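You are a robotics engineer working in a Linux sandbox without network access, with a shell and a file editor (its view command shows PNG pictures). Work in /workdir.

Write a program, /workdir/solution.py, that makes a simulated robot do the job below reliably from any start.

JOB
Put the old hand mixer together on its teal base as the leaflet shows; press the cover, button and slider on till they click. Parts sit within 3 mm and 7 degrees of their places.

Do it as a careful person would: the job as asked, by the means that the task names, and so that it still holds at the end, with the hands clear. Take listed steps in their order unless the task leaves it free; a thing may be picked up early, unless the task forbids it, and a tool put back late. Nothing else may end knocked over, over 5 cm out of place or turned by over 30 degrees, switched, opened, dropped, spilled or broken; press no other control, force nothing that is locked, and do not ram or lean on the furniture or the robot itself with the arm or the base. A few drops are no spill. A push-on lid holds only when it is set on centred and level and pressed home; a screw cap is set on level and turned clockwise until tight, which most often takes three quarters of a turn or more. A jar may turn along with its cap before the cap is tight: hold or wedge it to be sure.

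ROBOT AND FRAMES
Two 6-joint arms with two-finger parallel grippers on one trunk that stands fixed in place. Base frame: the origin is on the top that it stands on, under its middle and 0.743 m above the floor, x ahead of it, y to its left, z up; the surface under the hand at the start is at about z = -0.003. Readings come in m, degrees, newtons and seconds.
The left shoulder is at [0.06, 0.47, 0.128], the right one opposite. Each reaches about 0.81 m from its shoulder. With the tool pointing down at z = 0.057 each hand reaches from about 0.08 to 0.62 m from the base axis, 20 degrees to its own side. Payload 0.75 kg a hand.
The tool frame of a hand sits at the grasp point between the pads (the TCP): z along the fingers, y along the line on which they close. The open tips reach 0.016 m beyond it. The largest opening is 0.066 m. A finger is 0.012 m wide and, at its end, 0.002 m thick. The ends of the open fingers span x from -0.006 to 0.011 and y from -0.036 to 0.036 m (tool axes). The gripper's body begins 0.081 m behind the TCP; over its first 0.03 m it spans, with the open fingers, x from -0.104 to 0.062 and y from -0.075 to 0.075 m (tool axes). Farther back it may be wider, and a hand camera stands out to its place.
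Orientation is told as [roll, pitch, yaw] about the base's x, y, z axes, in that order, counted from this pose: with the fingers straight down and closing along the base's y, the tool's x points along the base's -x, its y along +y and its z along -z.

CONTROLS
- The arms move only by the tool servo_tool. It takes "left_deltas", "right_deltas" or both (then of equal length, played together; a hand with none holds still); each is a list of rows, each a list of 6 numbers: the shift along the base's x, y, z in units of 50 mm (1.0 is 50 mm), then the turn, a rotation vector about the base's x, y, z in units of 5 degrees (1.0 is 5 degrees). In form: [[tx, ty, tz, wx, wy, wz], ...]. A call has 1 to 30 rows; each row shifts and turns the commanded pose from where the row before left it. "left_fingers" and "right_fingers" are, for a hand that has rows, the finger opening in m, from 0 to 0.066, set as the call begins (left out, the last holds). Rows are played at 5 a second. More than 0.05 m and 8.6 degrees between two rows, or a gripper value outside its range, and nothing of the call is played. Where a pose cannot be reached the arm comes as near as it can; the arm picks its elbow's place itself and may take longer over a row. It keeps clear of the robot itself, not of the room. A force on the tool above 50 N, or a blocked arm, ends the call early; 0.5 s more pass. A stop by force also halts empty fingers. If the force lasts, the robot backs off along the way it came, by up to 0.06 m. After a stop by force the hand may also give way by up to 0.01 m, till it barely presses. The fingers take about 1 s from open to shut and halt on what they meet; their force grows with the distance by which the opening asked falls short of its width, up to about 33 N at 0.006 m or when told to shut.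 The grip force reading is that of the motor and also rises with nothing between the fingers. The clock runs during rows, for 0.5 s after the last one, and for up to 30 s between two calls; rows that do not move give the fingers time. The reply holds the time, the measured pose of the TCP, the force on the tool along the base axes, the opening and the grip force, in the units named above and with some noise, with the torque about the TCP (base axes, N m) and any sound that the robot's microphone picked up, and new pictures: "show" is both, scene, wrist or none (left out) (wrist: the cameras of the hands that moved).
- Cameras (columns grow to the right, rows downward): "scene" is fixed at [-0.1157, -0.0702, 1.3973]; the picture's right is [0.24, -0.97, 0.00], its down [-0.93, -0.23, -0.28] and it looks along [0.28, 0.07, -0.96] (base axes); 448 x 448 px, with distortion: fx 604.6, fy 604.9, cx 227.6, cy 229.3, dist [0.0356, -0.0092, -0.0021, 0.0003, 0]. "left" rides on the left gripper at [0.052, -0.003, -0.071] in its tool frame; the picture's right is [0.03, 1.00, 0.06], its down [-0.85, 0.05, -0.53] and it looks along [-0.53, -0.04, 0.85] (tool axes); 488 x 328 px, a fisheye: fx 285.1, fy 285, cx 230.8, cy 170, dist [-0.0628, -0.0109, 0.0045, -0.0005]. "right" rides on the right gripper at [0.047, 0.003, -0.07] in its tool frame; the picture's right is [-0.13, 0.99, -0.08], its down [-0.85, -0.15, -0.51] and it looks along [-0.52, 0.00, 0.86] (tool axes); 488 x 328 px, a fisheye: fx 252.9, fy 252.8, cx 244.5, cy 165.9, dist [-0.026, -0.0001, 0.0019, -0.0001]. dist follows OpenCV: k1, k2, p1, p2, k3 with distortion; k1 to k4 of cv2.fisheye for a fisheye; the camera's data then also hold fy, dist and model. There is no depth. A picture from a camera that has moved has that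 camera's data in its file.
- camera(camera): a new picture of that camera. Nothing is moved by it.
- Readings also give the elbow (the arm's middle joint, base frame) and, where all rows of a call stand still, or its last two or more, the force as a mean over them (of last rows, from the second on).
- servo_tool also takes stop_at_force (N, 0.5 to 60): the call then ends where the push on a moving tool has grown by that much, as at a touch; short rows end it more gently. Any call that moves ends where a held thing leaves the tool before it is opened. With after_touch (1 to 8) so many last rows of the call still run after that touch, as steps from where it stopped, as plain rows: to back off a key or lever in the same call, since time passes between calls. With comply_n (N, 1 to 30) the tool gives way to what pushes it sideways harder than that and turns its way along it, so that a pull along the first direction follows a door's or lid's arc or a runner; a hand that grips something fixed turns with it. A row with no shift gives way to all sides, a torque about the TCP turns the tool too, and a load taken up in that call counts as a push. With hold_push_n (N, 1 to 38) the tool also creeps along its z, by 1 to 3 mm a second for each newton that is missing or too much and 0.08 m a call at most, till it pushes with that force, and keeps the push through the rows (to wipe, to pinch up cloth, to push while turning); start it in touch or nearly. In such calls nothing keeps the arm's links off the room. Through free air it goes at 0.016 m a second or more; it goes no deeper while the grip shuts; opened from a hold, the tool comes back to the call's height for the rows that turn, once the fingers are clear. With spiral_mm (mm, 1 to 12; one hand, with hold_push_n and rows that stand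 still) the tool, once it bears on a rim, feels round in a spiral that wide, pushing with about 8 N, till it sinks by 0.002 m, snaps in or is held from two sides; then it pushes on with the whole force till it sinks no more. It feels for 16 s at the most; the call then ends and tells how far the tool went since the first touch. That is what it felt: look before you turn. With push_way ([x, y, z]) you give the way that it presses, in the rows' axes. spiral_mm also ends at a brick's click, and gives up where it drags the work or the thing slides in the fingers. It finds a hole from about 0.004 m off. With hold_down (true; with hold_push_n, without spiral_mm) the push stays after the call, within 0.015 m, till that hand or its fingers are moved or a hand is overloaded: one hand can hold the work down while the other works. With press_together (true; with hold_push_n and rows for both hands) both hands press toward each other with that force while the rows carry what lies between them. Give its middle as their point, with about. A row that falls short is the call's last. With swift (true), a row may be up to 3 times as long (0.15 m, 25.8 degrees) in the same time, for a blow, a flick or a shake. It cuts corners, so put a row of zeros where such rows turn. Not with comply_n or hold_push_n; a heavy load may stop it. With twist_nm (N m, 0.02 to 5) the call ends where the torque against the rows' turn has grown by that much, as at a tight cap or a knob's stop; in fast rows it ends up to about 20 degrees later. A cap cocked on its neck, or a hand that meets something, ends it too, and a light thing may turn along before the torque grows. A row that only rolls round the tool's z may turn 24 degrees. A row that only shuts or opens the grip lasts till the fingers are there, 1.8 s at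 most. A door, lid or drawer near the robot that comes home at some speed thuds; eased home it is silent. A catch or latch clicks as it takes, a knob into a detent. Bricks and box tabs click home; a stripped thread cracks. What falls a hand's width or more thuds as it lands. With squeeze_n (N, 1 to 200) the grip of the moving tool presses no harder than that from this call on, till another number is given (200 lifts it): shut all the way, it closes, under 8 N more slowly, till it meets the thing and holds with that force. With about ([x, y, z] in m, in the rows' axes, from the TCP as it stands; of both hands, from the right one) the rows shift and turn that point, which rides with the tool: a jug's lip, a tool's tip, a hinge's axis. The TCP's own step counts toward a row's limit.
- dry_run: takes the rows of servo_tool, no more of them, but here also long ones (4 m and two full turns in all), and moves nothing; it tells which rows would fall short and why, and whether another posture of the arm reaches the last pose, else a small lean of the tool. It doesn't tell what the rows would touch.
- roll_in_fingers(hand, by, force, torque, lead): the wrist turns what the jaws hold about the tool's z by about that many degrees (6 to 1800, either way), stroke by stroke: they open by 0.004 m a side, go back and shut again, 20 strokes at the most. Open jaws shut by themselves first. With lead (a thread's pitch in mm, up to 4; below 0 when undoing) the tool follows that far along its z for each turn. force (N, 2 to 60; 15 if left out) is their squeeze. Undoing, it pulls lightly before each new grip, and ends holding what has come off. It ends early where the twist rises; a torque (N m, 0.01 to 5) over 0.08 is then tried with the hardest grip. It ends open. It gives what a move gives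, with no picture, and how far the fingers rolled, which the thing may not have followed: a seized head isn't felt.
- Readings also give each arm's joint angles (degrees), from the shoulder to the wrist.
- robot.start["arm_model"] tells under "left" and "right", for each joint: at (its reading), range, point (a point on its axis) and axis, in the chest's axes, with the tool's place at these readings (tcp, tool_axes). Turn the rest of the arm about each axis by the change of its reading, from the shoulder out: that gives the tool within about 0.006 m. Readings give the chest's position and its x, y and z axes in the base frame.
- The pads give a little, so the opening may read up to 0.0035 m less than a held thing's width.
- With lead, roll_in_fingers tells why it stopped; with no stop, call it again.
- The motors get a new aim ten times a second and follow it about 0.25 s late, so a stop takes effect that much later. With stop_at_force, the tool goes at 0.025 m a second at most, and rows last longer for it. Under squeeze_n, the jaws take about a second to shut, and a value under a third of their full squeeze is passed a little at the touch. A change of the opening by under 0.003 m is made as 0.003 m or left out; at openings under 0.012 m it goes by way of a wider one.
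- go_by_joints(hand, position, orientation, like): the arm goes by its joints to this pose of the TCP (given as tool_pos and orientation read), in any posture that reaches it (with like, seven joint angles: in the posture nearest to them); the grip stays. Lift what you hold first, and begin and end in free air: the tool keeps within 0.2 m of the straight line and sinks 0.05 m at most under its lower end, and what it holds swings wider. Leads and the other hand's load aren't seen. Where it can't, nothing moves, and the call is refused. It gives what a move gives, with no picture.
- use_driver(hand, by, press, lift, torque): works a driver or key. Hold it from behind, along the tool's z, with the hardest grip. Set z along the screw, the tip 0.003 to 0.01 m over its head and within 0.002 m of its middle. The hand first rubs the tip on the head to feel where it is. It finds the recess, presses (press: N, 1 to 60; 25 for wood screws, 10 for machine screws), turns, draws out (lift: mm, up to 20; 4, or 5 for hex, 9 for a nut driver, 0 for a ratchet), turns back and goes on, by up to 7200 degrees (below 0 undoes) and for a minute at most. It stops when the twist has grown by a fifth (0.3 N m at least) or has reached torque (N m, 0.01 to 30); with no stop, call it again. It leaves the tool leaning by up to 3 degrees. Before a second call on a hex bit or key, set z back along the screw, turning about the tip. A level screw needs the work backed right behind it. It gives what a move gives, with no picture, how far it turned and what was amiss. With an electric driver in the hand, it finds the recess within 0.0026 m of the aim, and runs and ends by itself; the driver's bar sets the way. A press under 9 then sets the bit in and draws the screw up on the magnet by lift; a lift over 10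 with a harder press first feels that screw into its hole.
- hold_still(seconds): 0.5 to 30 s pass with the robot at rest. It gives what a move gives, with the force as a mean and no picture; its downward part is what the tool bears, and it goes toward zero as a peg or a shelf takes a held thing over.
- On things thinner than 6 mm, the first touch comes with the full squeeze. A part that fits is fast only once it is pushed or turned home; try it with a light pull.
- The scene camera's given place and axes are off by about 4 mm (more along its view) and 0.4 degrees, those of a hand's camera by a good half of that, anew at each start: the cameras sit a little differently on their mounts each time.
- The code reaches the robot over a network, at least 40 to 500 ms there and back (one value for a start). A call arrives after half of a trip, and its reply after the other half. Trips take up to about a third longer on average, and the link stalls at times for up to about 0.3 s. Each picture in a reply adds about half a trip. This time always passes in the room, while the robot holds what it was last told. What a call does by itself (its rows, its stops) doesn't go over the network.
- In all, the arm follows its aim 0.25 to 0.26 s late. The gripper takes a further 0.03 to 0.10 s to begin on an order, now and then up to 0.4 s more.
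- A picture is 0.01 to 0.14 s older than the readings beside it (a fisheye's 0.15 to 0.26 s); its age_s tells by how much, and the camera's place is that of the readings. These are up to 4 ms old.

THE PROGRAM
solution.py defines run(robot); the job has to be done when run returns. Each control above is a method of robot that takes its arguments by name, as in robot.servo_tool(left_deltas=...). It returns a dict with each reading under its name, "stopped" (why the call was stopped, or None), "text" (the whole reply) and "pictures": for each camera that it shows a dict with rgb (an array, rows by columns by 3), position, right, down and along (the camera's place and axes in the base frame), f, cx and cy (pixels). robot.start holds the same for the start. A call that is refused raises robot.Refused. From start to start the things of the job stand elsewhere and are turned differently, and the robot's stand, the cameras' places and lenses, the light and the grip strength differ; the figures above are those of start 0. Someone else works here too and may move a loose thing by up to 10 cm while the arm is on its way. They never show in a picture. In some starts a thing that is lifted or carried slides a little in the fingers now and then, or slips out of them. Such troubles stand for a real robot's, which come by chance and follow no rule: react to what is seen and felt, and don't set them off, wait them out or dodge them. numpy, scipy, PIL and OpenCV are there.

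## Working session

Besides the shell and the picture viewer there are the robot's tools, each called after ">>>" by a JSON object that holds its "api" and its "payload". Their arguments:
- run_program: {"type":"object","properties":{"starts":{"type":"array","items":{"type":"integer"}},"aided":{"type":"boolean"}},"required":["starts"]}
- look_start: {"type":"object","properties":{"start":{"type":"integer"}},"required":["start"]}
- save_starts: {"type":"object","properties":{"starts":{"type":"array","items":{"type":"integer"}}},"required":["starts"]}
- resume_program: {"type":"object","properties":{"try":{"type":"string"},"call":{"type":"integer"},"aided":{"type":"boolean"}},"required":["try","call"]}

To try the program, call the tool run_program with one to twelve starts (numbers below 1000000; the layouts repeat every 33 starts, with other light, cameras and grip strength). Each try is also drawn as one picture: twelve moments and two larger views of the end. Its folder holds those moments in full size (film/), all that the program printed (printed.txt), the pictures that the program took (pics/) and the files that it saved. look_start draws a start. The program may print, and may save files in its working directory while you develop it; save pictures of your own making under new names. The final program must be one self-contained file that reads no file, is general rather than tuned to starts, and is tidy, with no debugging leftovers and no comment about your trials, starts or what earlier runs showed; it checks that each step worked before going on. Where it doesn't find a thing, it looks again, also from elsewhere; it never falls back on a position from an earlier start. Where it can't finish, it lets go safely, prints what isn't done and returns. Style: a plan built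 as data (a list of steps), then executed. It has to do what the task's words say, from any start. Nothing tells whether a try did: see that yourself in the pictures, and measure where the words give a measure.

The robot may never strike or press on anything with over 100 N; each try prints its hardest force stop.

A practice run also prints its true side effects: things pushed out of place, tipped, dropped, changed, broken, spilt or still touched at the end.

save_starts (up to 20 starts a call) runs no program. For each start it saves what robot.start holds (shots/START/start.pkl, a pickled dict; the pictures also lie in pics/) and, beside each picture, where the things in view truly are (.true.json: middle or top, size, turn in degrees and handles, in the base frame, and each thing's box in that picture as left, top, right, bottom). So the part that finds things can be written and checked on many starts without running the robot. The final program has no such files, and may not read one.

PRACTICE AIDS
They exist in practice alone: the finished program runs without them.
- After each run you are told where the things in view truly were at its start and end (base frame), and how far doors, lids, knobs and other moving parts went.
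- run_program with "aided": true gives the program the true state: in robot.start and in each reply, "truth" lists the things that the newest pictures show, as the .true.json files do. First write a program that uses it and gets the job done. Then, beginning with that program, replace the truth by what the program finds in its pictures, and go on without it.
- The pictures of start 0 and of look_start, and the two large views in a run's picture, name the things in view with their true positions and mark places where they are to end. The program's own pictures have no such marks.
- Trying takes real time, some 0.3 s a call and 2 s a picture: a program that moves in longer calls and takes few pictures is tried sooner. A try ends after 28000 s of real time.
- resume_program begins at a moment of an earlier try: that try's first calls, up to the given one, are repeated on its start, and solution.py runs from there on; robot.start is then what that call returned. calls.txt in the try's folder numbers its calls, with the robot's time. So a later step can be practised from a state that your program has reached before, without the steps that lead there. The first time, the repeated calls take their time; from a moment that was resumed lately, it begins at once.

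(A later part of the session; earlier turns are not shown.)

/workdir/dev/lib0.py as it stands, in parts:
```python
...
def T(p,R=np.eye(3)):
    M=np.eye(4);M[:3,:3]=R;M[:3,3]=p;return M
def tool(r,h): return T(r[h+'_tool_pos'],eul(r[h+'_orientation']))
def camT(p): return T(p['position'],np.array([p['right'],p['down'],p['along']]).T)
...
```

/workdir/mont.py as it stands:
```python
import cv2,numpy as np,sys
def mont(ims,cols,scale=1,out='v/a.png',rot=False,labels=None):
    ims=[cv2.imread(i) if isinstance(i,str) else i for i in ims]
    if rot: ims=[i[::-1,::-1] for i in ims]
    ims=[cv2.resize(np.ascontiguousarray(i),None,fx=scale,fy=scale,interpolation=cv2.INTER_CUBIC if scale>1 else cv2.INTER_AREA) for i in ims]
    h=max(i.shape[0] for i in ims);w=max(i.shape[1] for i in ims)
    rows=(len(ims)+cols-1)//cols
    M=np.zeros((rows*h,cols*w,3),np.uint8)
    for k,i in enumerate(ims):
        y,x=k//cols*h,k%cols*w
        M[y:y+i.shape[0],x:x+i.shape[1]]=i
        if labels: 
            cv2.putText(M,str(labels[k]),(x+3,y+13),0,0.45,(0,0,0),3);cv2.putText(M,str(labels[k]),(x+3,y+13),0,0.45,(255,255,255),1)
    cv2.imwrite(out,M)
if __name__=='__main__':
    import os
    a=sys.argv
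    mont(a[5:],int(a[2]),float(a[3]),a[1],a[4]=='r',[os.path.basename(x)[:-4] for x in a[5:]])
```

View /workdir/v/a.png

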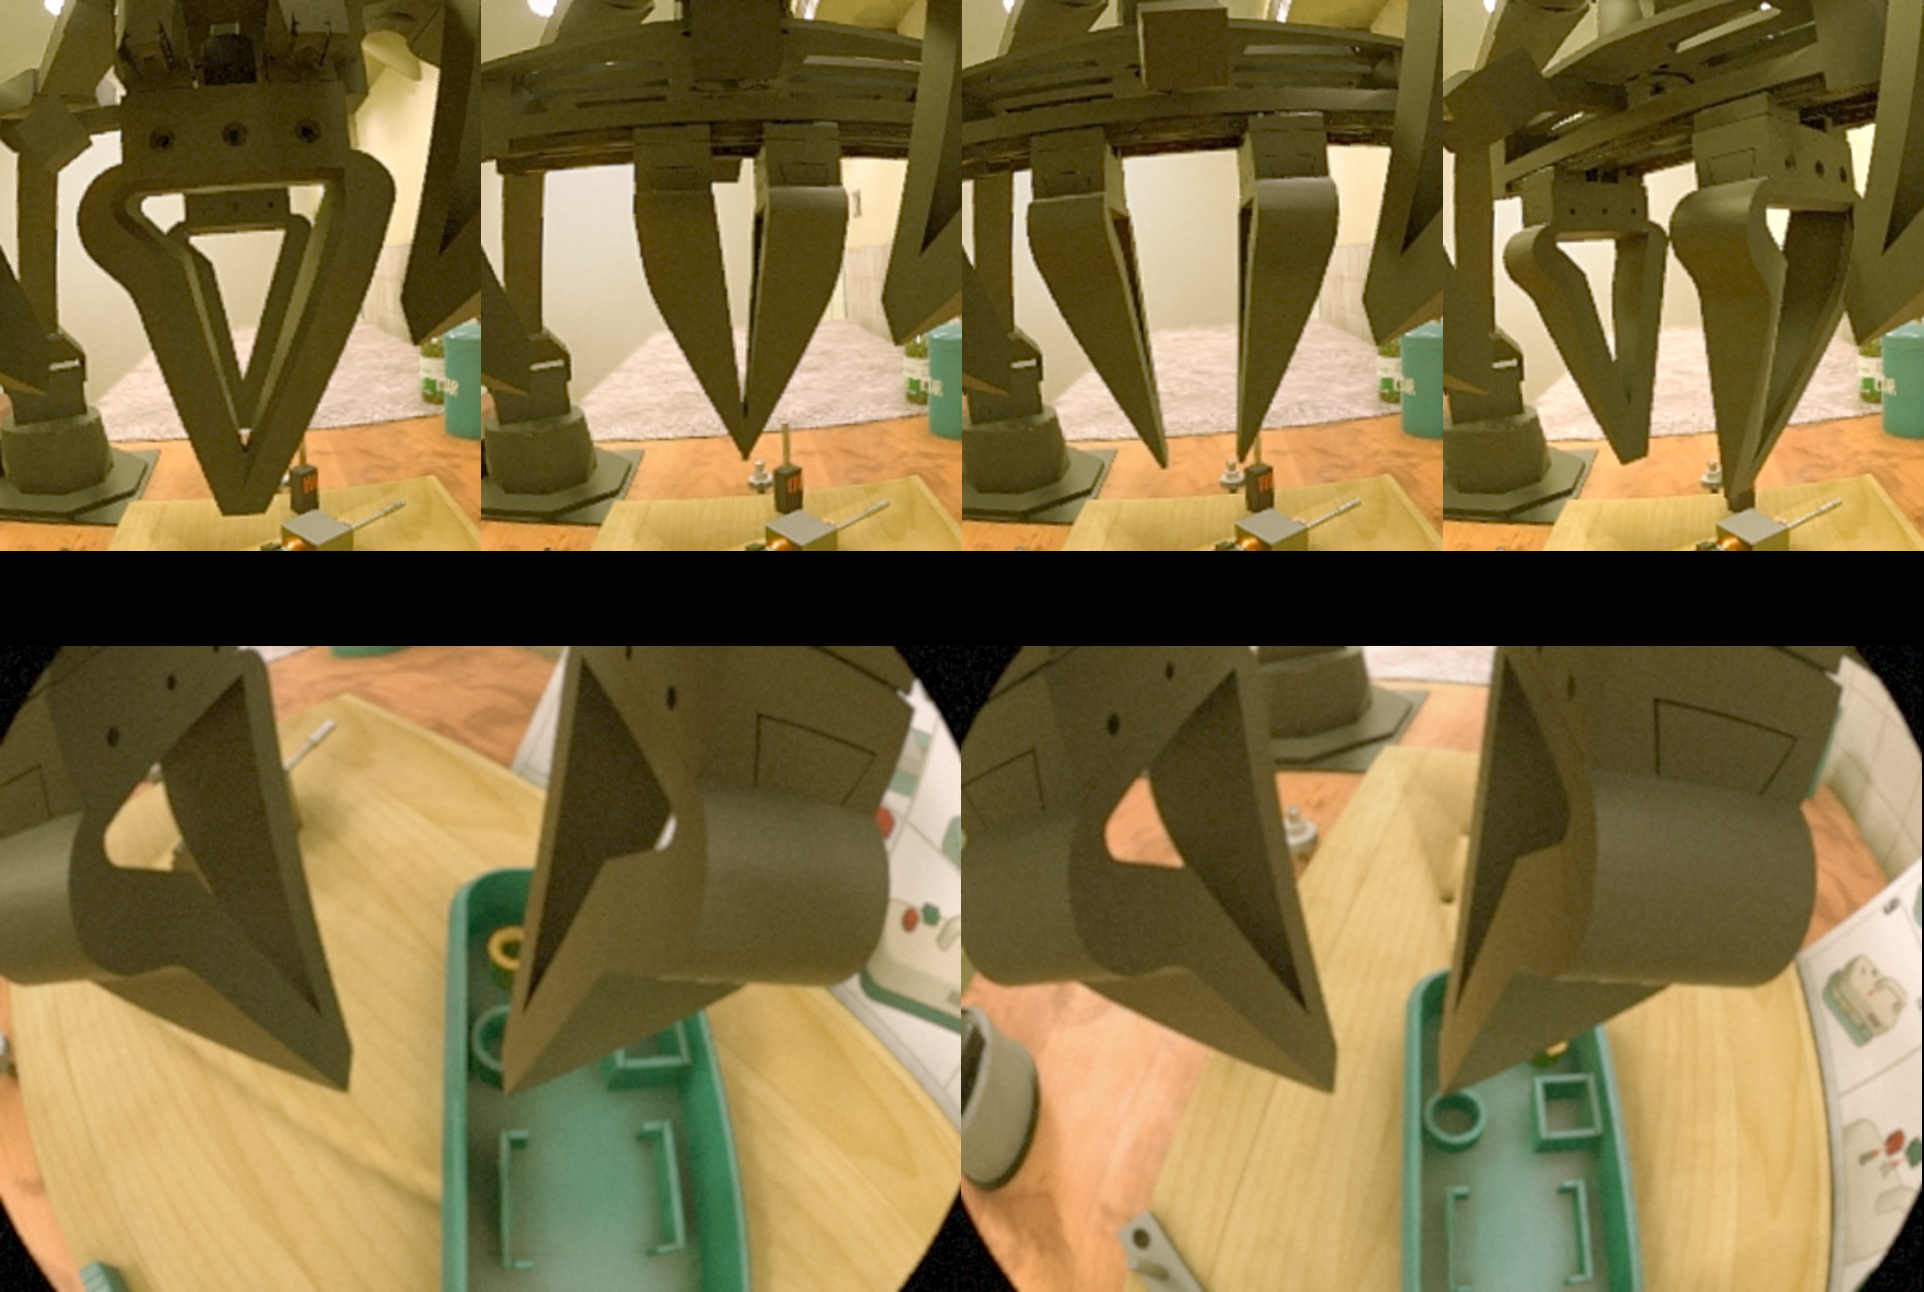

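```bash
cd /workdir; mkdir -p src; cat > src/a_geometry.py <<'E'
import base64
import itertools
import zlib

import cv2
import numpy as np
from scipy.spatial import cKDTree
from scipy.spatial.transform import Rotation

MM = 1e-3
UP = np.array([0.0, 0.0, 1.0])
HANDS = ("left", "right")
OTHER = {"left": "right", "right": "left"}
SIDE = {"left": 1, "right": -1}


# ---------------------------------------------------------------- poses (4 x 4, metres, degrees)

def pose(at=(0, 0, 0), axes=None):
    out = np.eye(4)
    out[:3, 3] = at
    if axes is not None:
        out[:3, :3] = axes
    return out


def shift(x=0.0, y=0.0, z=0.0):
    return pose((x, y, z))


def _plane_turn(i, j, degrees):
    out = np.eye(4)
    out[i, i] = out[j, j] = np.cos(np.radians(degrees))
    out[j, i] = np.sin(np.radians(degrees))
    out[i, j] = -out[j, i]
    return out


def rx(degrees):
    return _plane_turn(1, 2, degrees)


def ry(degrees):
    return _plane_turn(2, 0, degrees)


def rz(degrees):
    return _plane_turn(0, 1, degrees)


def rotation(vector):
    return cv2.Rodrigues(np.radians(np.asarray(vector, float)))[0]


def rotation_vector(matrix):
    return Rotation.from_matrix(matrix[:3, :3]).as_rotvec(degrees=True)


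def inv(frame):
    return pose(-frame[:3, 3] @ frame[:3, :3], frame[:3, :3].T)


def apply(frame, points):
    return np.asarray(points) @ frame[:3, :3].T + frame[:3, 3]


def nudged(frame, step):
    """The pose shifted by step[:3] and turned about its own origin by step[3:], in outer axes."""
    return pose(frame[:3, 3] + step[:3], rotation(step[3:]) @ frame[:3, :3])


def step_between(a, b):
    """The step with which nudged() leads from a to b."""
    return np.r_[b[:3, 3] - a[:3, 3], rotation_vector(b[:3, :3] @ a[:3, :3].T)]


def length(vectors):
    return np.linalg.norm(vectors, axis=-1)


def unit(vectors):
    return vectors / (length(vectors)[..., None] + 1e-15)


def angle(a, b):
    return np.degrees(np.arccos(np.clip(unit(a) @ unit(b), -1, 1)))


def swing(a, b):
    """The shortest rotation that takes direction a to direction b."""
    return rotation(unit(np.cross(a, b) + [1e-12, 0, 0]) * angle(a, b))
E
cat > src/b_shapes.py <<'E'
from a_geometry import *

# ---------------------------------------------------------------- shapes of the things (mm)

(ROOM, PINE, ROBOT, HOLE, SHELL, TRAY, RIM, BRASS, CAN, CAN_TOP, BLOCK, LEVER, CONTACTS, WHEEL, PIN,
 SPINDLE, STACK, COIL, SHAFT, FAN, PLATE, POST, WIRE, CUP, STEM, HOOD, LINING, HANDLE, KNOB,
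 SLIDE) = range(30)


def circle(radius, z, x=0.0, y=0.0, corners=20):
    turn = np.arange(corners) * 2 * np.pi / corners
    radius = radius * (1 + (np.pi / corners) ** 2 / 3)
    return np.c_[x + radius * np.cos(turn), y + radius * np.sin(turn), np.full(corners, z)]


def oblong(half_x, half_y, z, radius=0.0, x=0.0, y=0.0, arc=1):
    """A rectangle whose corners are rounded with `arc` points each."""
    turn = np.radians((np.arange(4)[:, None] + np.linspace(0, 1, arc)) * 90).ravel()
    signs = np.repeat([(1, 1), (-1, 1), (-1, -1), (1, -1)], arc, axis=0)
    flat = signs * (half_x - radius, half_y - radius) + radius * np.c_[np.cos(turn), np.sin(turn)]
    return np.c_[flat + (x, y), np.full(4 * arc, z)]


def lathe(profile, labels, x=0.0, y=0.0, corners=20):
    """A skin: rings, listed from the underside outward, up and inward, and the bands' labels."""
    return np.array([circle(radius, z, x, y, corners) for radius, z in profile]), labels


def prism(profile, labels, x=0.0, y=0.0):
    return np.array([oblong(half_x, half_y, z, 0, x, y) for half_x, half_y, z in profile]), labels


def box(half_x, half_y, low, high, label, x=0.0, y=0.0):
    return prism([(0, 0, low), (half_x, half_y, low), (half_x, half_y, high), (0, 0, high)], label, x, y)


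def casing(profile, labels, corner):
    """A skin with the mixer's outline; the profile is (inset, z), an inset of None the middle."""
    return np.array([oblong(0, 0, z, arc=6) if inset is None else
                     oblong(90 - inset, 40 - inset, z, corner - inset, arc=6) for inset, z in profile]), labels


def moved(frame, skin):
    return apply(frame, skin[0]), skin[1]


class Shape:
    """Labelled triangles and the edges between them, built from skins."""

    def __init__(self, *skins):
        points, faces, labels, edges, flanks = [], [], [], [], []
        for rings, bands in skins:
            index = sum(map(len, points)) + np.arange(rings[..., 0].size).reshape(rings.shape[:2])
            after, ahead = np.roll(index, -1, 1), np.roll(rings, -1, 1)
            normal = unit(np.cross(ahead[1:] - rings[:-1], rings[1:] - ahead[:-1]))
            padded = np.concatenate([-normal[:1], normal, -normal[-1:]])
            points.append(rings.reshape(-1, 3) * MM)
            for corners in ((index[:-1], after[:-1], after[1:]), (index[:-1], after[1:], index[1:])):
                faces.append(np.stack(corners, -1).reshape(-1, 3))
                labels.append(np.repeat(np.broadcast_to(bands, len(normal)), rings.shape[1]))
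            edges += [np.stack(ends, -1).reshape(-1, 2) for ends in ((index, after), (index[:-1], index[1:]))]
            flanks += [np.stack(pair, -2).reshape(-1, 2, 3)
                       for pair in ((padded[:-1], padded[1:]), (np.roll(normal, 1, 1), normal))]
        self.points = np.concatenate(points)
        faces, labels, edges, flanks = map(np.concatenate, (faces, labels, edges, flanks))
        a, b, c = self.points[faces].transpose(1, 0, 2)
        area = np.cross(b - a, c - a) / 2
        real = length(area) > 1e-12
        self.faces, self.labels, self.normals, self.areas = faces[real], labels[real], unit(area[real]), length(area[real])
        real = length(self.points[edges[:, 0]] - self.points[edges[:, 1]]) > 1e-5
        self.edges, self.flanks = edges[real], flanks[real]
        self.middle = (self.points.min(0) + self.points.max(0)) / 2
        self.radius = length(self.points - self.middle).max()
E
cat > dev/models.py <<'E'
import sys;sys.path[:0]=['/workdir/src']
from b_shapes import *
import json,os
D=dict(
base=dict(cr=20,lo=2.6,li=4.6,zs=26,zt=31,zf=3,bx=-63,by=17.5,bz=17,br=7.5,bi=4.6,bc=5.5,rx=-28.5,ry=-21,rz=16,rr=10.7,ri=8.8,sx=-28.7,sy=21,sa=12.5,sb=11.5,sw=2,sz=21,cx=19.3,ca=20.5,cb=24.5,cw=2,cz=15,cl=7,bb=1.5),
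capacitor=dict(r=8,h=36,rt=6.3),
switch=dict(a=10,b=9,h=40,c=3,d=3,t=88,ca=7,c0=20,c1=33),
gear=dict(rl=4,z0=14,z1=22,rw=13,rh=7,z2=29,rp=4,t=42),
motor=dict(a=18,b=22,h=36.5,zc=18.3,rc=14,rd=10,c1=24,c2=28,rs=2.2,w0=68,rw=3,w1=95,f0=33,f1=40,rf=15),
bridge=dict(a=11,b=27,h=8,by=17.5,rh=5,rp=3.5,t=32),
spring=dict(r=6.5,h=14,ri=4.8),
plunger=dict(r=8.7,h=14,rs=3.7,t=38,ri=4.3,d=11),
cover=dict(cr=20,h=55,fr=10,w=2.4,x0=-10,x1=66,zt=96,br=20,hr=9,hy=9,px=-63,pr=5.5,sx=-28.7,sy=21,sa=6,sb=6,vx=45,va=17,v0=14,v1=32),
button=dict(r=10,h=15,c=1.2,ri=4.3,d=9),
slider=dict(a=11,b=7.5,h=13.5,ia=3.6,ib=3.6,d=9),
finger=dict(t0=8,t1=-3,tz=16,n1x=26,n1z=-31,n2x=34.5,n2z=-41,n3x=36,n3z=-48,n4x=33,n4z=-54,n5x=26,n5z=-57,f1x=-22,f1z=-31,f2x=-27,f2z=-44,f3x=-28,f3z=-52,f4x=-25,f4z=-57,f5x=-20,ax=2.5,az=3,i1x=17,i1z=-37,i2x=24,i2z=-44,i3x=25,i3z=-49,iz=-52,j2x=-18,sl=7,y0=0,yt=1,y1=6,y2=17.5,y3=20.5,y4=21),
board=dict(a=390,b=155,h=18))
if os.path.exists('/workdir/dev/dims.json'):
    for k,v in json.load(open('/workdir/dev/dims.json')).items(): D[k].update({a:b for a,b in v.items() if a in D[k]})
class G:
    def __init__(s,d): s.__dict__.update(d)
def skins(name,d=None):
    g=G(d or D[name.rstrip('2')])
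    if name=='base':
        out=[casing([(None,0),(g.bb,0),(0,g.bb),(0,g.zs),(g.lo,g.zs),(g.lo,g.zt),(g.li,g.zt),(g.li,g.zf),(None,g.zf)],[SHELL]*5+[RIM,TRAY,TRAY],g.cr),
          lathe([(g.rr,g.zf),(g.rr,g.rz),(g.ri,g.rz),(g.ri,g.zf)],[TRAY,RIM,TRAY],g.rx,g.ry),
          prism([(g.sa,g.sb,g.zf),(g.sa,g.sb,g.sz),(g.sa-g.sw,g.sb-g.sw,g.sz),(g.sa-g.sw,g.sb-g.sw,g.zf)],[TRAY,RIM,TRAY],g.sx,g.sy)]
        for s in(1,-1):
            out.append(lathe([(g.br,g.zf),(g.br,g.bz),(g.bc,g.bz),(g.bi,g.bz-1),(g.bi,g.zf),(0,g.zf+.1)],[TRAY,BRASS,BRASS,HOLE,HOLE],g.bx,s*g.by))
            out.append(box(g.ca,g.cw/2,g.zf,g.cz,[TRAY,TRAY,RIM],g.cx,s*(g.cb-g.cw/2)))
            for e in(1,-1): out.append(box(g.cw/2,g.cl/2,g.zf,g.cz,[TRAY,TRAY,RIM],g.cx+e*(g.ca-g.cw/2),s*(g.cb-g.cl/2)))
        return out
    if name=='capacitor': return [lathe([(0,0),(g.r,0),(g.r,g.h-.7),(g.rt,g.h),(0,g.h)],[CAN,CAN,CAN,CAN_TOP])]
    if name=='switch': return [prism([(0,0,0),(g.a,g.b,0),(g.a,g.b,g.h),(g.c,g.d,g.h),(g.c,g.d,g.t),(0,0,g.t)],[BLOCK]*3+[LEVER]*2),box(g.ca,.15,g.c0,g.c1,CONTACTS,0,-g.b)]
    if name=='gear': return [lathe([(0,0),(g.rl-.8,0),(g.rl,.8),(g.rl,g.z0),(g.rw,g.z0),(g.rw,g.z1),(g.rh,g.z1),(g.rh,g.z2),(g.rp,g.z2),(g.rp,g.t-.8),(g.rp-.8,g.t),(0,g.t)],[SPINDLE]*3+[WHEEL]*5+[PIN]*3,corners=16)]
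    if name=='motor':
        F=shift(z=g.zc)@ry(90)
        return [box(g.a,g.b,0,g.h,STACK),moved(F,lathe([(0,-g.w1),(g.rw,-g.w1),(g.rw,-g.w0),(g.rs,-g.w0),(g.rs,-g.c2),(g.rd,-g.c2),(g.rc,-g.c1),(g.rc,-g.a)],[SHAFT]*4+[COIL]*3,corners=14)),
           moved(F,lathe([(g.rc,g.a),(g.rc,g.c1),(g.rd,g.c2),(g.rs,g.c2),(g.rs,g.f0),(g.rf,g.f0),(g.rf,g.f1),(0,g.f1)],[COIL]*3+[FAN]*4,corners=14))]
    if name=='bridge':
        out=[lathe([(g.rp,g.h),(g.rp,g.t-.7),(g.rp-.7,g.t),(0,g.t)],POST,corners=16)]
        for s in(1,-1):
            o=lambda z:oblong(g.a,g.b/2,z,0,0,s*g.b/2,6);i=lambda z:oblong(g.rh,g.rh,z,g.rh,0,s*g.by,6)
            out.append((np.array([i(0),o(0),o(g.h),i(g.h),i(0)]),[PLATE]*3+[HOLE]))
        return out
    if name=='spring': return [lathe([(g.ri,0),(g.r,0),(g.r,g.h),(g.ri,g.h),(g.ri,0)],WIRE,corners=16)]
    if name=='plunger': return [lathe([(0,g.d),(g.ri,g.d),(g.ri,0),(g.r,0),(g.r,g.h),(g.rs,g.h),(g.rs,g.t-.7),(g.rs-.7,g.t),(0,g.t)],[HOLE]*2+[CUP]*3+[STEM]*3,corners=16)]
    if name=='button': return [lathe([(0,g.d),(g.ri,g.d),(g.ri,0),(g.r,0),(g.r,g.h-g.c),(g.r-2*g.c,g.h),(0,g.h)],[HOLE]*2+[KNOB]*4)]
    if name=='slider': return [prism([(0,0,g.d),(g.ia,g.ib,g.d),(g.ia,g.ib,0),(g.a,g.b,0),(g.a,g.b,g.h),(0,0,g.h)],[HOLE]*2+[SLIDE]*3)]
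    if name=='board': return [box(g.a,g.b,-g.h,0,[ROOM,ROOM,PINE])]
    if name=='cover':
        a=np.radians([0,22.5,45,67.5,90]);fil=[(g.fr*(1-np.cos(t)),g.h-g.fr*(1-np.sin(t))) for t in a]
        ring=circle(1,0,corners=12)*(g.hr,g.hy,1)
        fr=[shift(g.x0,0,g.h)]+[shift(g.x0+g.br,0,g.zt-g.br)@ry(t)@shift(-g.br) for t in(0,22.5,45,67.5,90)]+[shift(g.x1-g.br,0,g.zt-g.br)@ry(90+t)@shift(-g.br) for t in(0,22.5,45,67.5,90)]+[shift(g.x1,0,g.h)@ry(180)]
        return [casing([(None,g.h-g.w),(g.fr,g.h-g.w),(g.w,g.h-g.fr),(g.w,0),(0,0)]+fil+[(None,g.h)],[LINING]*3+[HOOD]*7,g.cr),(np.array([apply(f,ring) for f in fr]),HANDLE),
           lathe([(0,g.h-g.w-.1),(g.pr,g.h-g.w-.1),(g.pr,g.h+.1),(0,g.h+.1)],HOLE,g.px,0,16),box(g.sa,g.sb,g.h-g.w-.1,g.h+.1,HOLE,g.sx,g.sy)]+[box(g.va,.1,g.v0,g.v1,HOLE,g.vx,s*40) for s in(1,-1)]
    if name.startswith('finger'):
        ap=(g.ax,g.az);k=(g.tz-g.az)/(g.tz-g.n1z);m=(g.tz-g.az)/(g.tz-g.f1z);j=(g.az-g.f1z)/(g.az-g.f2z-(-2))
        O=[(g.t0,g.tz),(g.t0+k*(g.n1x-g.t0),g.az),(g.n1x,g.n1z),(g.n2x,g.n2z),(g.n3x,g.n3z),(g.n4x,g.n4z),(g.n5x,g.n5z),(g.n5x,-81),(g.f5x,-81),(g.f5x,g.f4z-1),(g.f4x,g.f4z),(g.f3x,g.f3z),(g.f2x,g.f2z),(g.f1x,g.f1z),(g.t1+m*(g.f1x-g.t1),g.az),(g.t1,g.tz),(g.t0,g.tz)]
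        I=[ap,ap,(g.i1x,g.i1z),(g.i2x,g.i2z),(g.i3x,g.i3z),(g.i3x-2,g.iz),(g.i3x-3,g.iz),(g.i3x-3,g.iz),(g.j2x,g.iz),(g.j2x,g.iz),(g.j2x,g.iz),(g.j2x,g.iz),(g.j2x,g.f2z-2),(g.ax+j*(g.j2x-g.ax),g.f1z),ap,ap,ap]
        yi=lambda z:g.y0+(g.tz-max(z,-57))*g.sl/100;yo=lambda z:np.interp(-z,[-g.tz,-g.az,31,42,50],[g.yt,g.y1,g.y2,g.y3,g.y4])
        R=np.array([[(o[0],yi(o[1]),o[1]),(i[0],yi(i[1]),i[1]),(i[0],yo(i[1]),i[1]),(o[0],yo(o[1]),o[1])] for o,i in zip(O,I)])
        return [(R,ROBOT)] if name=='finger' else [(R[:,::-1]*(1,-1,1),ROBOT)]
def make(name,d=None): return Shape(*skins(name,d))
def verts(name,d): return np.concatenate([s[0].reshape(-1,3) for s in skins(name,d)])*MM
NAMES={'mixer base':'base','mixer motor':'motor','capacitor':'capacitor','switch block':'switch','gear spindle':'gear','gear bridge':'bridge','eject spring':'spring','eject plunger':'plunger','mixer cover':'cover','eject button':'button','speed slider':'slider','pine work board':'board'}
if __name__=='__main__':
    for n in list(D)+['finger2']:
        s=make(n);a=s.points[s.faces];print(n,len(s.faces),len(s.edges),'vol',round(np.einsum('ij,ij',a[:,0],np.cross(a[:,1],a[:,2]))/6e-9))
E
cat > src/c_view.py <<'E'
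from b_shapes import *

# ---------------------------------------------------------------- cameras and what they would see

class Lens:
    """Maps between a camera's frame and its pixels."""

    def __init__(self, picture):
        self.focal = np.array([picture["f"], picture.get("fy", picture["f"])])
        self.centre = np.array([picture["cx"], picture["cy"]])
        self.dist = np.array(picture.get("dist", np.zeros(5)), float)
        self.fisheye = picture.get("model") == "fisheye"
        self.size = np.array(picture["rgb"].shape[1::-1])

    def pixels(self, points):
        k, flat = self.dist, points[..., :2]
        if self.fisheye:
            across = length(flat) + 1e-12
            off = np.arctan2(across, points[..., 2])
            bent = off * np.polyval([k[3], k[2], k[1], k[0], 1], np.minimum(off, 1.3) ** 2)
            return flat * (bent / across)[..., None] * self.focal + self.centre
        flat = flat / np.maximum(points[..., 2:], 1e-3)
        square = np.minimum((flat ** 2).sum(-1, keepdims=True), 1.5)
        skew = k[[3, 2]]
        flat = flat * (np.polyval([k[4], k[1], k[0], 1], square) + 2 * (flat @ skew)[..., None]) + skew * square
        return flat * self.focal + self.centre

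    def rays(self, pixels):
        aim = (np.asarray(pixels, float) - self.centre) / self.focal
        flat = aim
        for _ in range(8):
            off = length(flat)[..., None]
            parts = (flat * np.sinc(off / np.pi), np.cos(off)) if self.fisheye else (flat, np.ones_like(off))
            rays = np.concatenate(parts, -1)
            flat = flat + aim - (self.pixels(rays) - self.centre) / self.focal
        return unit(rays)

    def shows(self, points, margin=3):
        pixels = self.pixels(points)
        inside = ((pixels > margin) & (pixels < self.size - 1 - margin)).all(-1)
        return inside & (length(pixels - self.centre) < (250 if self.fisheye else np.inf) - margin) & (points[..., 2] > 0.005)


class Stage:
    """Shapes placed in a camera's frame, for casting rays from the camera."""

    def __init__(self, placed):
        self.placed, self.solids = placed, []
        for shape, frame in placed:
            a, b, c = apply(frame, shape.points)[shape.faces].transpose(1, 0, 2)
            sides = np.stack([np.cross(a, b), np.cross(b, c), np.cross(c, a)])
            volume = (sides[0] * c).sum(1)
            front = np.flatnonzero(volume < -1e-16)
            self.solids.append(((sides[:, front] / volume[front, None]).transpose(0, 2, 1).astype(np.float32),
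                                front, apply(frame, shape.middle), shape.radius * length(frame[:3, 0])))

    def cast(self, rays):
        """For unit rays: the distance to what each meets, its number, its label and its normal."""
        nearness, which = np.full(len(rays), 0.01), np.full(len(rays), -1)
        label, normal = np.full(len(rays), ROOM), np.zeros((len(rays), 3))
        for number, ((shape, frame), (sides, front, middle, radius)) in enumerate(zip(self.placed, self.solids)):
            close = np.flatnonzero(middle @ middle - np.maximum(rays @ middle, 0) ** 2 < radius ** 2)
            if not len(close) or not len(front):
                continue
            u, v, w = rays[close].astype(np.float32) @ sides
            hits = (u + v + w) * (np.minimum(np.minimum(u, v), w) > -1e-3)
            face = hits.argmax(1)
            best = hits[np.arange(len(close)), face]
            nearer = best > nearness[close]
            close, face = close[nearer], front[face[nearer]]
            nearness[close], which[close], label[close] = best[nearer], number, shape.labels[face]
            normal[close] = unit(shape.normals[face] @ frame[:3, :3].T)
        return 1 / nearness, which, label, normal

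    def outline(self, number, lens, spacing=3.0, most=900):
        """Points on the visible edges of one shape (in its own frame), their directions along the
        edges, and the labels that lie to either side of them in the picture."""
        shape, frame = self.placed[number]
        start, end = shape.points[shape.edges].transpose(1, 0, 2)
        eye = np.linalg.solve(frame[:3, :3], -frame[:3, 3])
        facing = np.einsum("efk,ek->ef", shape.flanks, eye - start) > 0
        drawn = (facing[:, 0] != facing[:, 1]) | (facing[:, 0] & shape.marked)
        start, end = start[drawn], end[drawn]
        seen = length(unit(start - eye) - unit(end - eye)) * lens.focal[0]
        total = np.cumsum(seen)
        along = np.arange(spacing / 2, total[-1], max(spacing, total[-1] / most))
        edge = np.searchsorted(total, along)
        points = end[edge] + (start - end)[edge] * ((total[edge] - along) / seen[edge])[:, None]
        inside = lens.shows(apply(frame, points))
        points, tangents = points[inside], unit(end - start)[edge][inside]
        spot = apply(frame, points)
        rays, distance = unit(spot), length(spot)
        aside = unit(np.cross(rays, tangents @ frame[:3, :3].T)) / lens.focal[0]
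        depth, which, label, normal = (np.stack(np.split(found, 2)) for found in
                                       self.cast(np.concatenate([rays - 0.2 * aside, rays + 0.2 * aside])))
        slack = 0.5 * MM + 0.004 * distance
        visible = (depth > distance - slack).all(0) & ((which == number) & (depth < distance + 3 * slack)).any(0)
        distinct = (label[0] != label[1]) | ((normal[0] * normal[1]).sum(1) < 0.6) | (np.ptp(depth, axis=0) > 6 * slack)
        keep = visible & distinct
        return points[keep], tangents[keep], label.T[keep], (which == number).T[keep]
E
python3 - <<'E'
import re
s=open('/workdir/src/b_shapes.py').read()
s=s.replace("points, faces, labels, edges, flanks = [], [], [], [], []","points, faces, labels, edges, flanks, borders = [], [], [], [], [], []")
s=s.replace("""            points.append(rings.reshape(-1, 3) * MM)
""","""            bands = np.repeat(np.broadcast_to(bands, len(normal))[:, None], rings.shape[1], 1)
            points.append(rings.reshape(-1, 3) * MM)
""").replace("labels.append(np.repeat(np.broadcast_to(bands, len(normal)), rings.shape[1]))","labels.append(bands.ravel())")
s=s.replace("""        self.points = np.concatenate(points)
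        faces, labels, edges, flanks = map(np.concatenate, (faces, labels, edges, flanks))""","""            borders += [np.diff(bands, axis=0, prepend=-1, append=-1).ravel() != 0, np.zeros(bands.size, bool)]
        self.points = np.concatenate(points)
        faces, labels, edges, flanks, borders = map(np.concatenate, (faces, labels, edges, flanks, borders))""")
s=s.replace("""        self.middle =""","""        self.marked = borders[real] | (self.flanks.prod(1).sum(1) < 0.6)
        self.middle =""")
open('/workdir/src/b_shapes.py','w').write(s)
E
cat > dev/fit0.py <<'E'
import sys;sys.path[:0]=['/workdir/src','/workdir/dev','/workdir']
import lib0,pickle,glob,time
from mont import mont
from models import *
from c_view import *
from scipy.optimize import least_squares
np.set_printoptions(precision=1,suppress=True,linewidth=200)
SH={n:make(n) for n in list(D)+['finger2']}
def tpose(t,s):
    n=NAMES[t['name']];R=rz(t['yaw'])@rx(t['tilt'])
    return pose(t['centre'])@R@pose(-SH[n].middle*s)
def S(s): return np.diag([s,s,s,1])
class V: pass
def load(run):
    L=pickle.load(open(glob.glob(f'/workdir/runs/{run}*/log.pkl')[0],'rb'));tr=[t for t in L[0][2]['truth'] if t['name'] in NAMES]
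    s=[t['size'][0]/.78 for t in tr if 'board' in t['name']][0]
    things=[[NAMES[t['name']],tpose(t,s),t] for t in tr];out=[]
    for tag,k,r,c in L[1:]:
        for h,p in r.get('pictures',{}).items():
            v=V();v.tag,v.h,v.r,v.rgb,v.lens,v.s,v.things,v.run=tag,h,r,p['rgb'],Lens(p),s,things,run
            v.tool0=lib0.tool(r,h);C=lib0.camT(p);u,_,w=np.linalg.svd(C[:3,:3]);C[:3,:3]=u@w;v.cam0=C;v.cam=C.copy();v.mount=inv(v.tool0)@C;v.op=r[h+'_opening']
            v.im=cv2.GaussianBlur(np.sqrt(v.rgb.astype(np.float32)+8)*16,(0,0),.6);v.i=len(out);out.append(v)
    return out
def stage(v):
    return Stage([(SH[n],inv(v.cam)@P@S(v.s)) for n,P,t in v.things]+[(SH['finger'],inv(v.mount)@shift(y=v.op/2)),(SH['finger2'],inv(v.mount)@shift(y=-v.op/2))])
def geom(v,F,P,Tn):
    X=apply(F,P);r=unit(X);a=unit(np.cross(r,Tn@F[:3,:3].T));u=v.lens.pixels(X)
    t=unit(v.lens.pixels(X+1e-5*Tn@F[:3,:3].T)-u);n=np.c_[-t[:,1],t[:,0]];n*=np.sign(((v.lens.pixels(r+1e-4*a)-u)*n).sum(1))[:,None]
    return u,t,n
def profile(v,u,t,n,R):
    o=np.arange(-R-1,R+1.01,.5);p=0
    for k in(-1,0,1):
        m=(u[:,None]+o[None,:,None]*n[:,None]+k*t[:,None]).astype(np.float32);p=p+cv2.remap(v.im,m[...,0],m[...,1],cv2.INTER_CUBIC,borderMode=cv2.BORDER_REPLICATE)/3
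    return o[1:-1],length(p[:,2:]-p[:,:-2])
def match(v,st,k,R):
    P,Tn,lab,own=st.outline(k,v.lens)
    if len(P)<4: return None
    F=st.placed[k][1];u,t,n=geom(v,F,P,Tn);o,g=profile(v,u,t,n,R)
    c=g[:,1:-1];pk=(c>=g[:,:-2])&(c>g[:,2:])&(c>2.5);sc=pk*c/(c+10)*np.exp(-.5*(o[1:-1]/(R*.6))**2)
    j=sc.argmax(1);i=np.arange(len(P));a,b,c=g[i,j],g[i,j+1],g[i,j+2];d=o[j+1]+.25*(a-c)/np.minimum(a-2*b+c,-1e-6)
    ok=sc.max(1)>0
    return P[ok],(u+d[:,None]*n)[ok],n[ok],(b/(b+8))[ok],len(P)
def resid(v,F,m,P=None): return ((v.lens.pixels(apply(F,m[0] if P is None else P))-m[1])*m[2]).sum(1)*m[3]
U=np.array([MM]*3+[1]*3)
def fit_mount(v):
    m0=v.mount
    for R in(10,6,3,2):
        st=stage(v);n=len(v.things);ms=[(s,match(v,st,n+k,R)) for k,s in enumerate((1,-1))]
        f=lambda x:np.concatenate([resid(v,inv(nudged(m0,x*U))@shift(y=s*v.op/2),m) for s,m in ms]+[x/[3,3,3,.3,.3,.3]])
        v.mount=nudged(m0,least_squares(f,step_between(m0,v.mount)/U,loss='cauchy',f_scale=R/4).x*U)
def coarse(v):
    st=stage(v);gx,gy=cv2.Sobel(v.im,-1,1,0)/8,cv2.Sobel(v.im,-1,0,1)/8;acc=np.zeros((61,61))
    gx,gy=[np.pad(g,((30,30),(30,30),(0,0))) for g in(gx,gy)]
    for k in range(len(v.things)):
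        P,Tn,lab,own=st.outline(k,v.lens)
        if not len(P): continue
        u,t,n=geom(v,st.placed[k][1],P,Tn);w=(.15/length(apply(st.placed[k][1],P)))**2
        for (x,y),(a,b),ww in zip(u.round().astype(int),n,w):
            g=length(gx[y:y+61,x:x+61]*a+gy[y:y+61,x:x+61]*b);acc+=g/(g+15)*ww
    y,x=np.unravel_index(cv2.GaussianBlur(acc,(0,0),1.5).argmax(),acc.shape)
    v.cam=v.cam@shift(-(x-30)/270*.15,-(y-30)/270*.15)
def fit_cam(v,Rs=(10,8,6,4,3,2),prior=None,sig=(5,5,5,3,3,3)):
    c0=v.cam0 if prior is None else prior;m=inv(v.tool0)@v.cam0;t0=c0@inv(m)
    for R in Rs:
        st=stage(v);ms=[(v.things[k][1]@S(v.s),match(v,st,k,R)) for k in range(len(v.things))];ms=[a for a in ms if a[1]]
        def f(x):
            C=inv(nudged(t0,x*U)@m);return np.concatenate([resid(v,C@P,mm) for P,mm in ms]+[x/sig])
        r=least_squares(f,step_between(t0,v.cam@inv(m))/U,loss='cauchy',f_scale=R/4,max_nfev=8);v.cam=nudged(t0,r.x*U)@m
    v.err=step_between(v.tool0,v.cam@inv(m))/U;v.q=(abs(r.fun)<.5).sum()/max(1,sum(a[1][4] for a in ms))
def overlay(v,z=2,box=None,gamma=.8):
    im=cv2.resize(((v.rgb[...,::-1]/255.)**gamma*255).astype(np.uint8),None,fx=z,fy=z,interpolation=cv2.INTER_CUBIC);st=stage(v)
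    for k,(sh,F) in enumerate(st.placed):
        P=st.outline(k,v.lens,spacing=6/z,most=3000)[0]
        for u in v.lens.pixels(apply(F,P)): cv2.circle(im,tuple((((u+.5)*z-.5)*8).round().astype(int).tolist()),6,(255,0,255),-1,cv2.LINE_AA,3)
    if box is not None: im=cv2.getRectSubPix(im,(int(box[2]*z),int(box[2]*z)),(int(box[0]*z),int(box[1]*z)))
    return im
E
cd dev; python3 models.py; cat > t1.py <<'E'
from fit0 import *
Vs=load('006')
t=time.time()
for h in HANDS:
    vs=[v for v in Vs if v.h==h]
    for v in vs[:4]: m0=v.mount;fit_mount(v);print(h,step_between(m0,v.mount)/U)
    for w in vs: w.mount=v.mount
for v in Vs:
    coarse(v);fit_cam(v)
print(time.time()-t)
pickle.dump(Vs,open('v006.pkl','wb'))
mont([overlay(Vs[i],1.3) for i in(0,2,4,5,7,16,30,43,44)],3,rot=True,out='../v/a.png')
E
python3 t1.py
```

```text
base 936 1048 vol 106873
capacitor 120 140 vol 7210
switch 48 56 vol 16183
gear 320 336 vol 6665
motor 380 412 vol 82630
bridge 272 424 vol 9289
spring 128 144 vol 845
plunger 224 240 vol 3716
cover 808 872 vol 141466
button 200 220 vol 4106
slider 32 36 vol 3988
finger 100 118 vol 37337
board 16 20 vol 4352400
finger2 100 118 vol 37310
left [ 0.1  0.6  0.2  0.2 -0.1  0.3]
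left [-0.6 -0.8  0.9 -0.5  0.2  0. ]
left [-1.7 -2.6  1.4 -1.7  0.9 -0. ]
left [-1.6 -1.8  1.  -0.7  0.9 -0.4]
right [-0.5 -1.2  1.2 -0.1 -0.4 -0.5]
right [-2.  -5.5  1.8 -2.8  0.6 -1.3]
right [-0.5 -0.7  2.5 -0.  -1.  -0.4]
right [-0.3  0.7  0.7  1.1 -0.5 -0. ]
13.501620531082153
```

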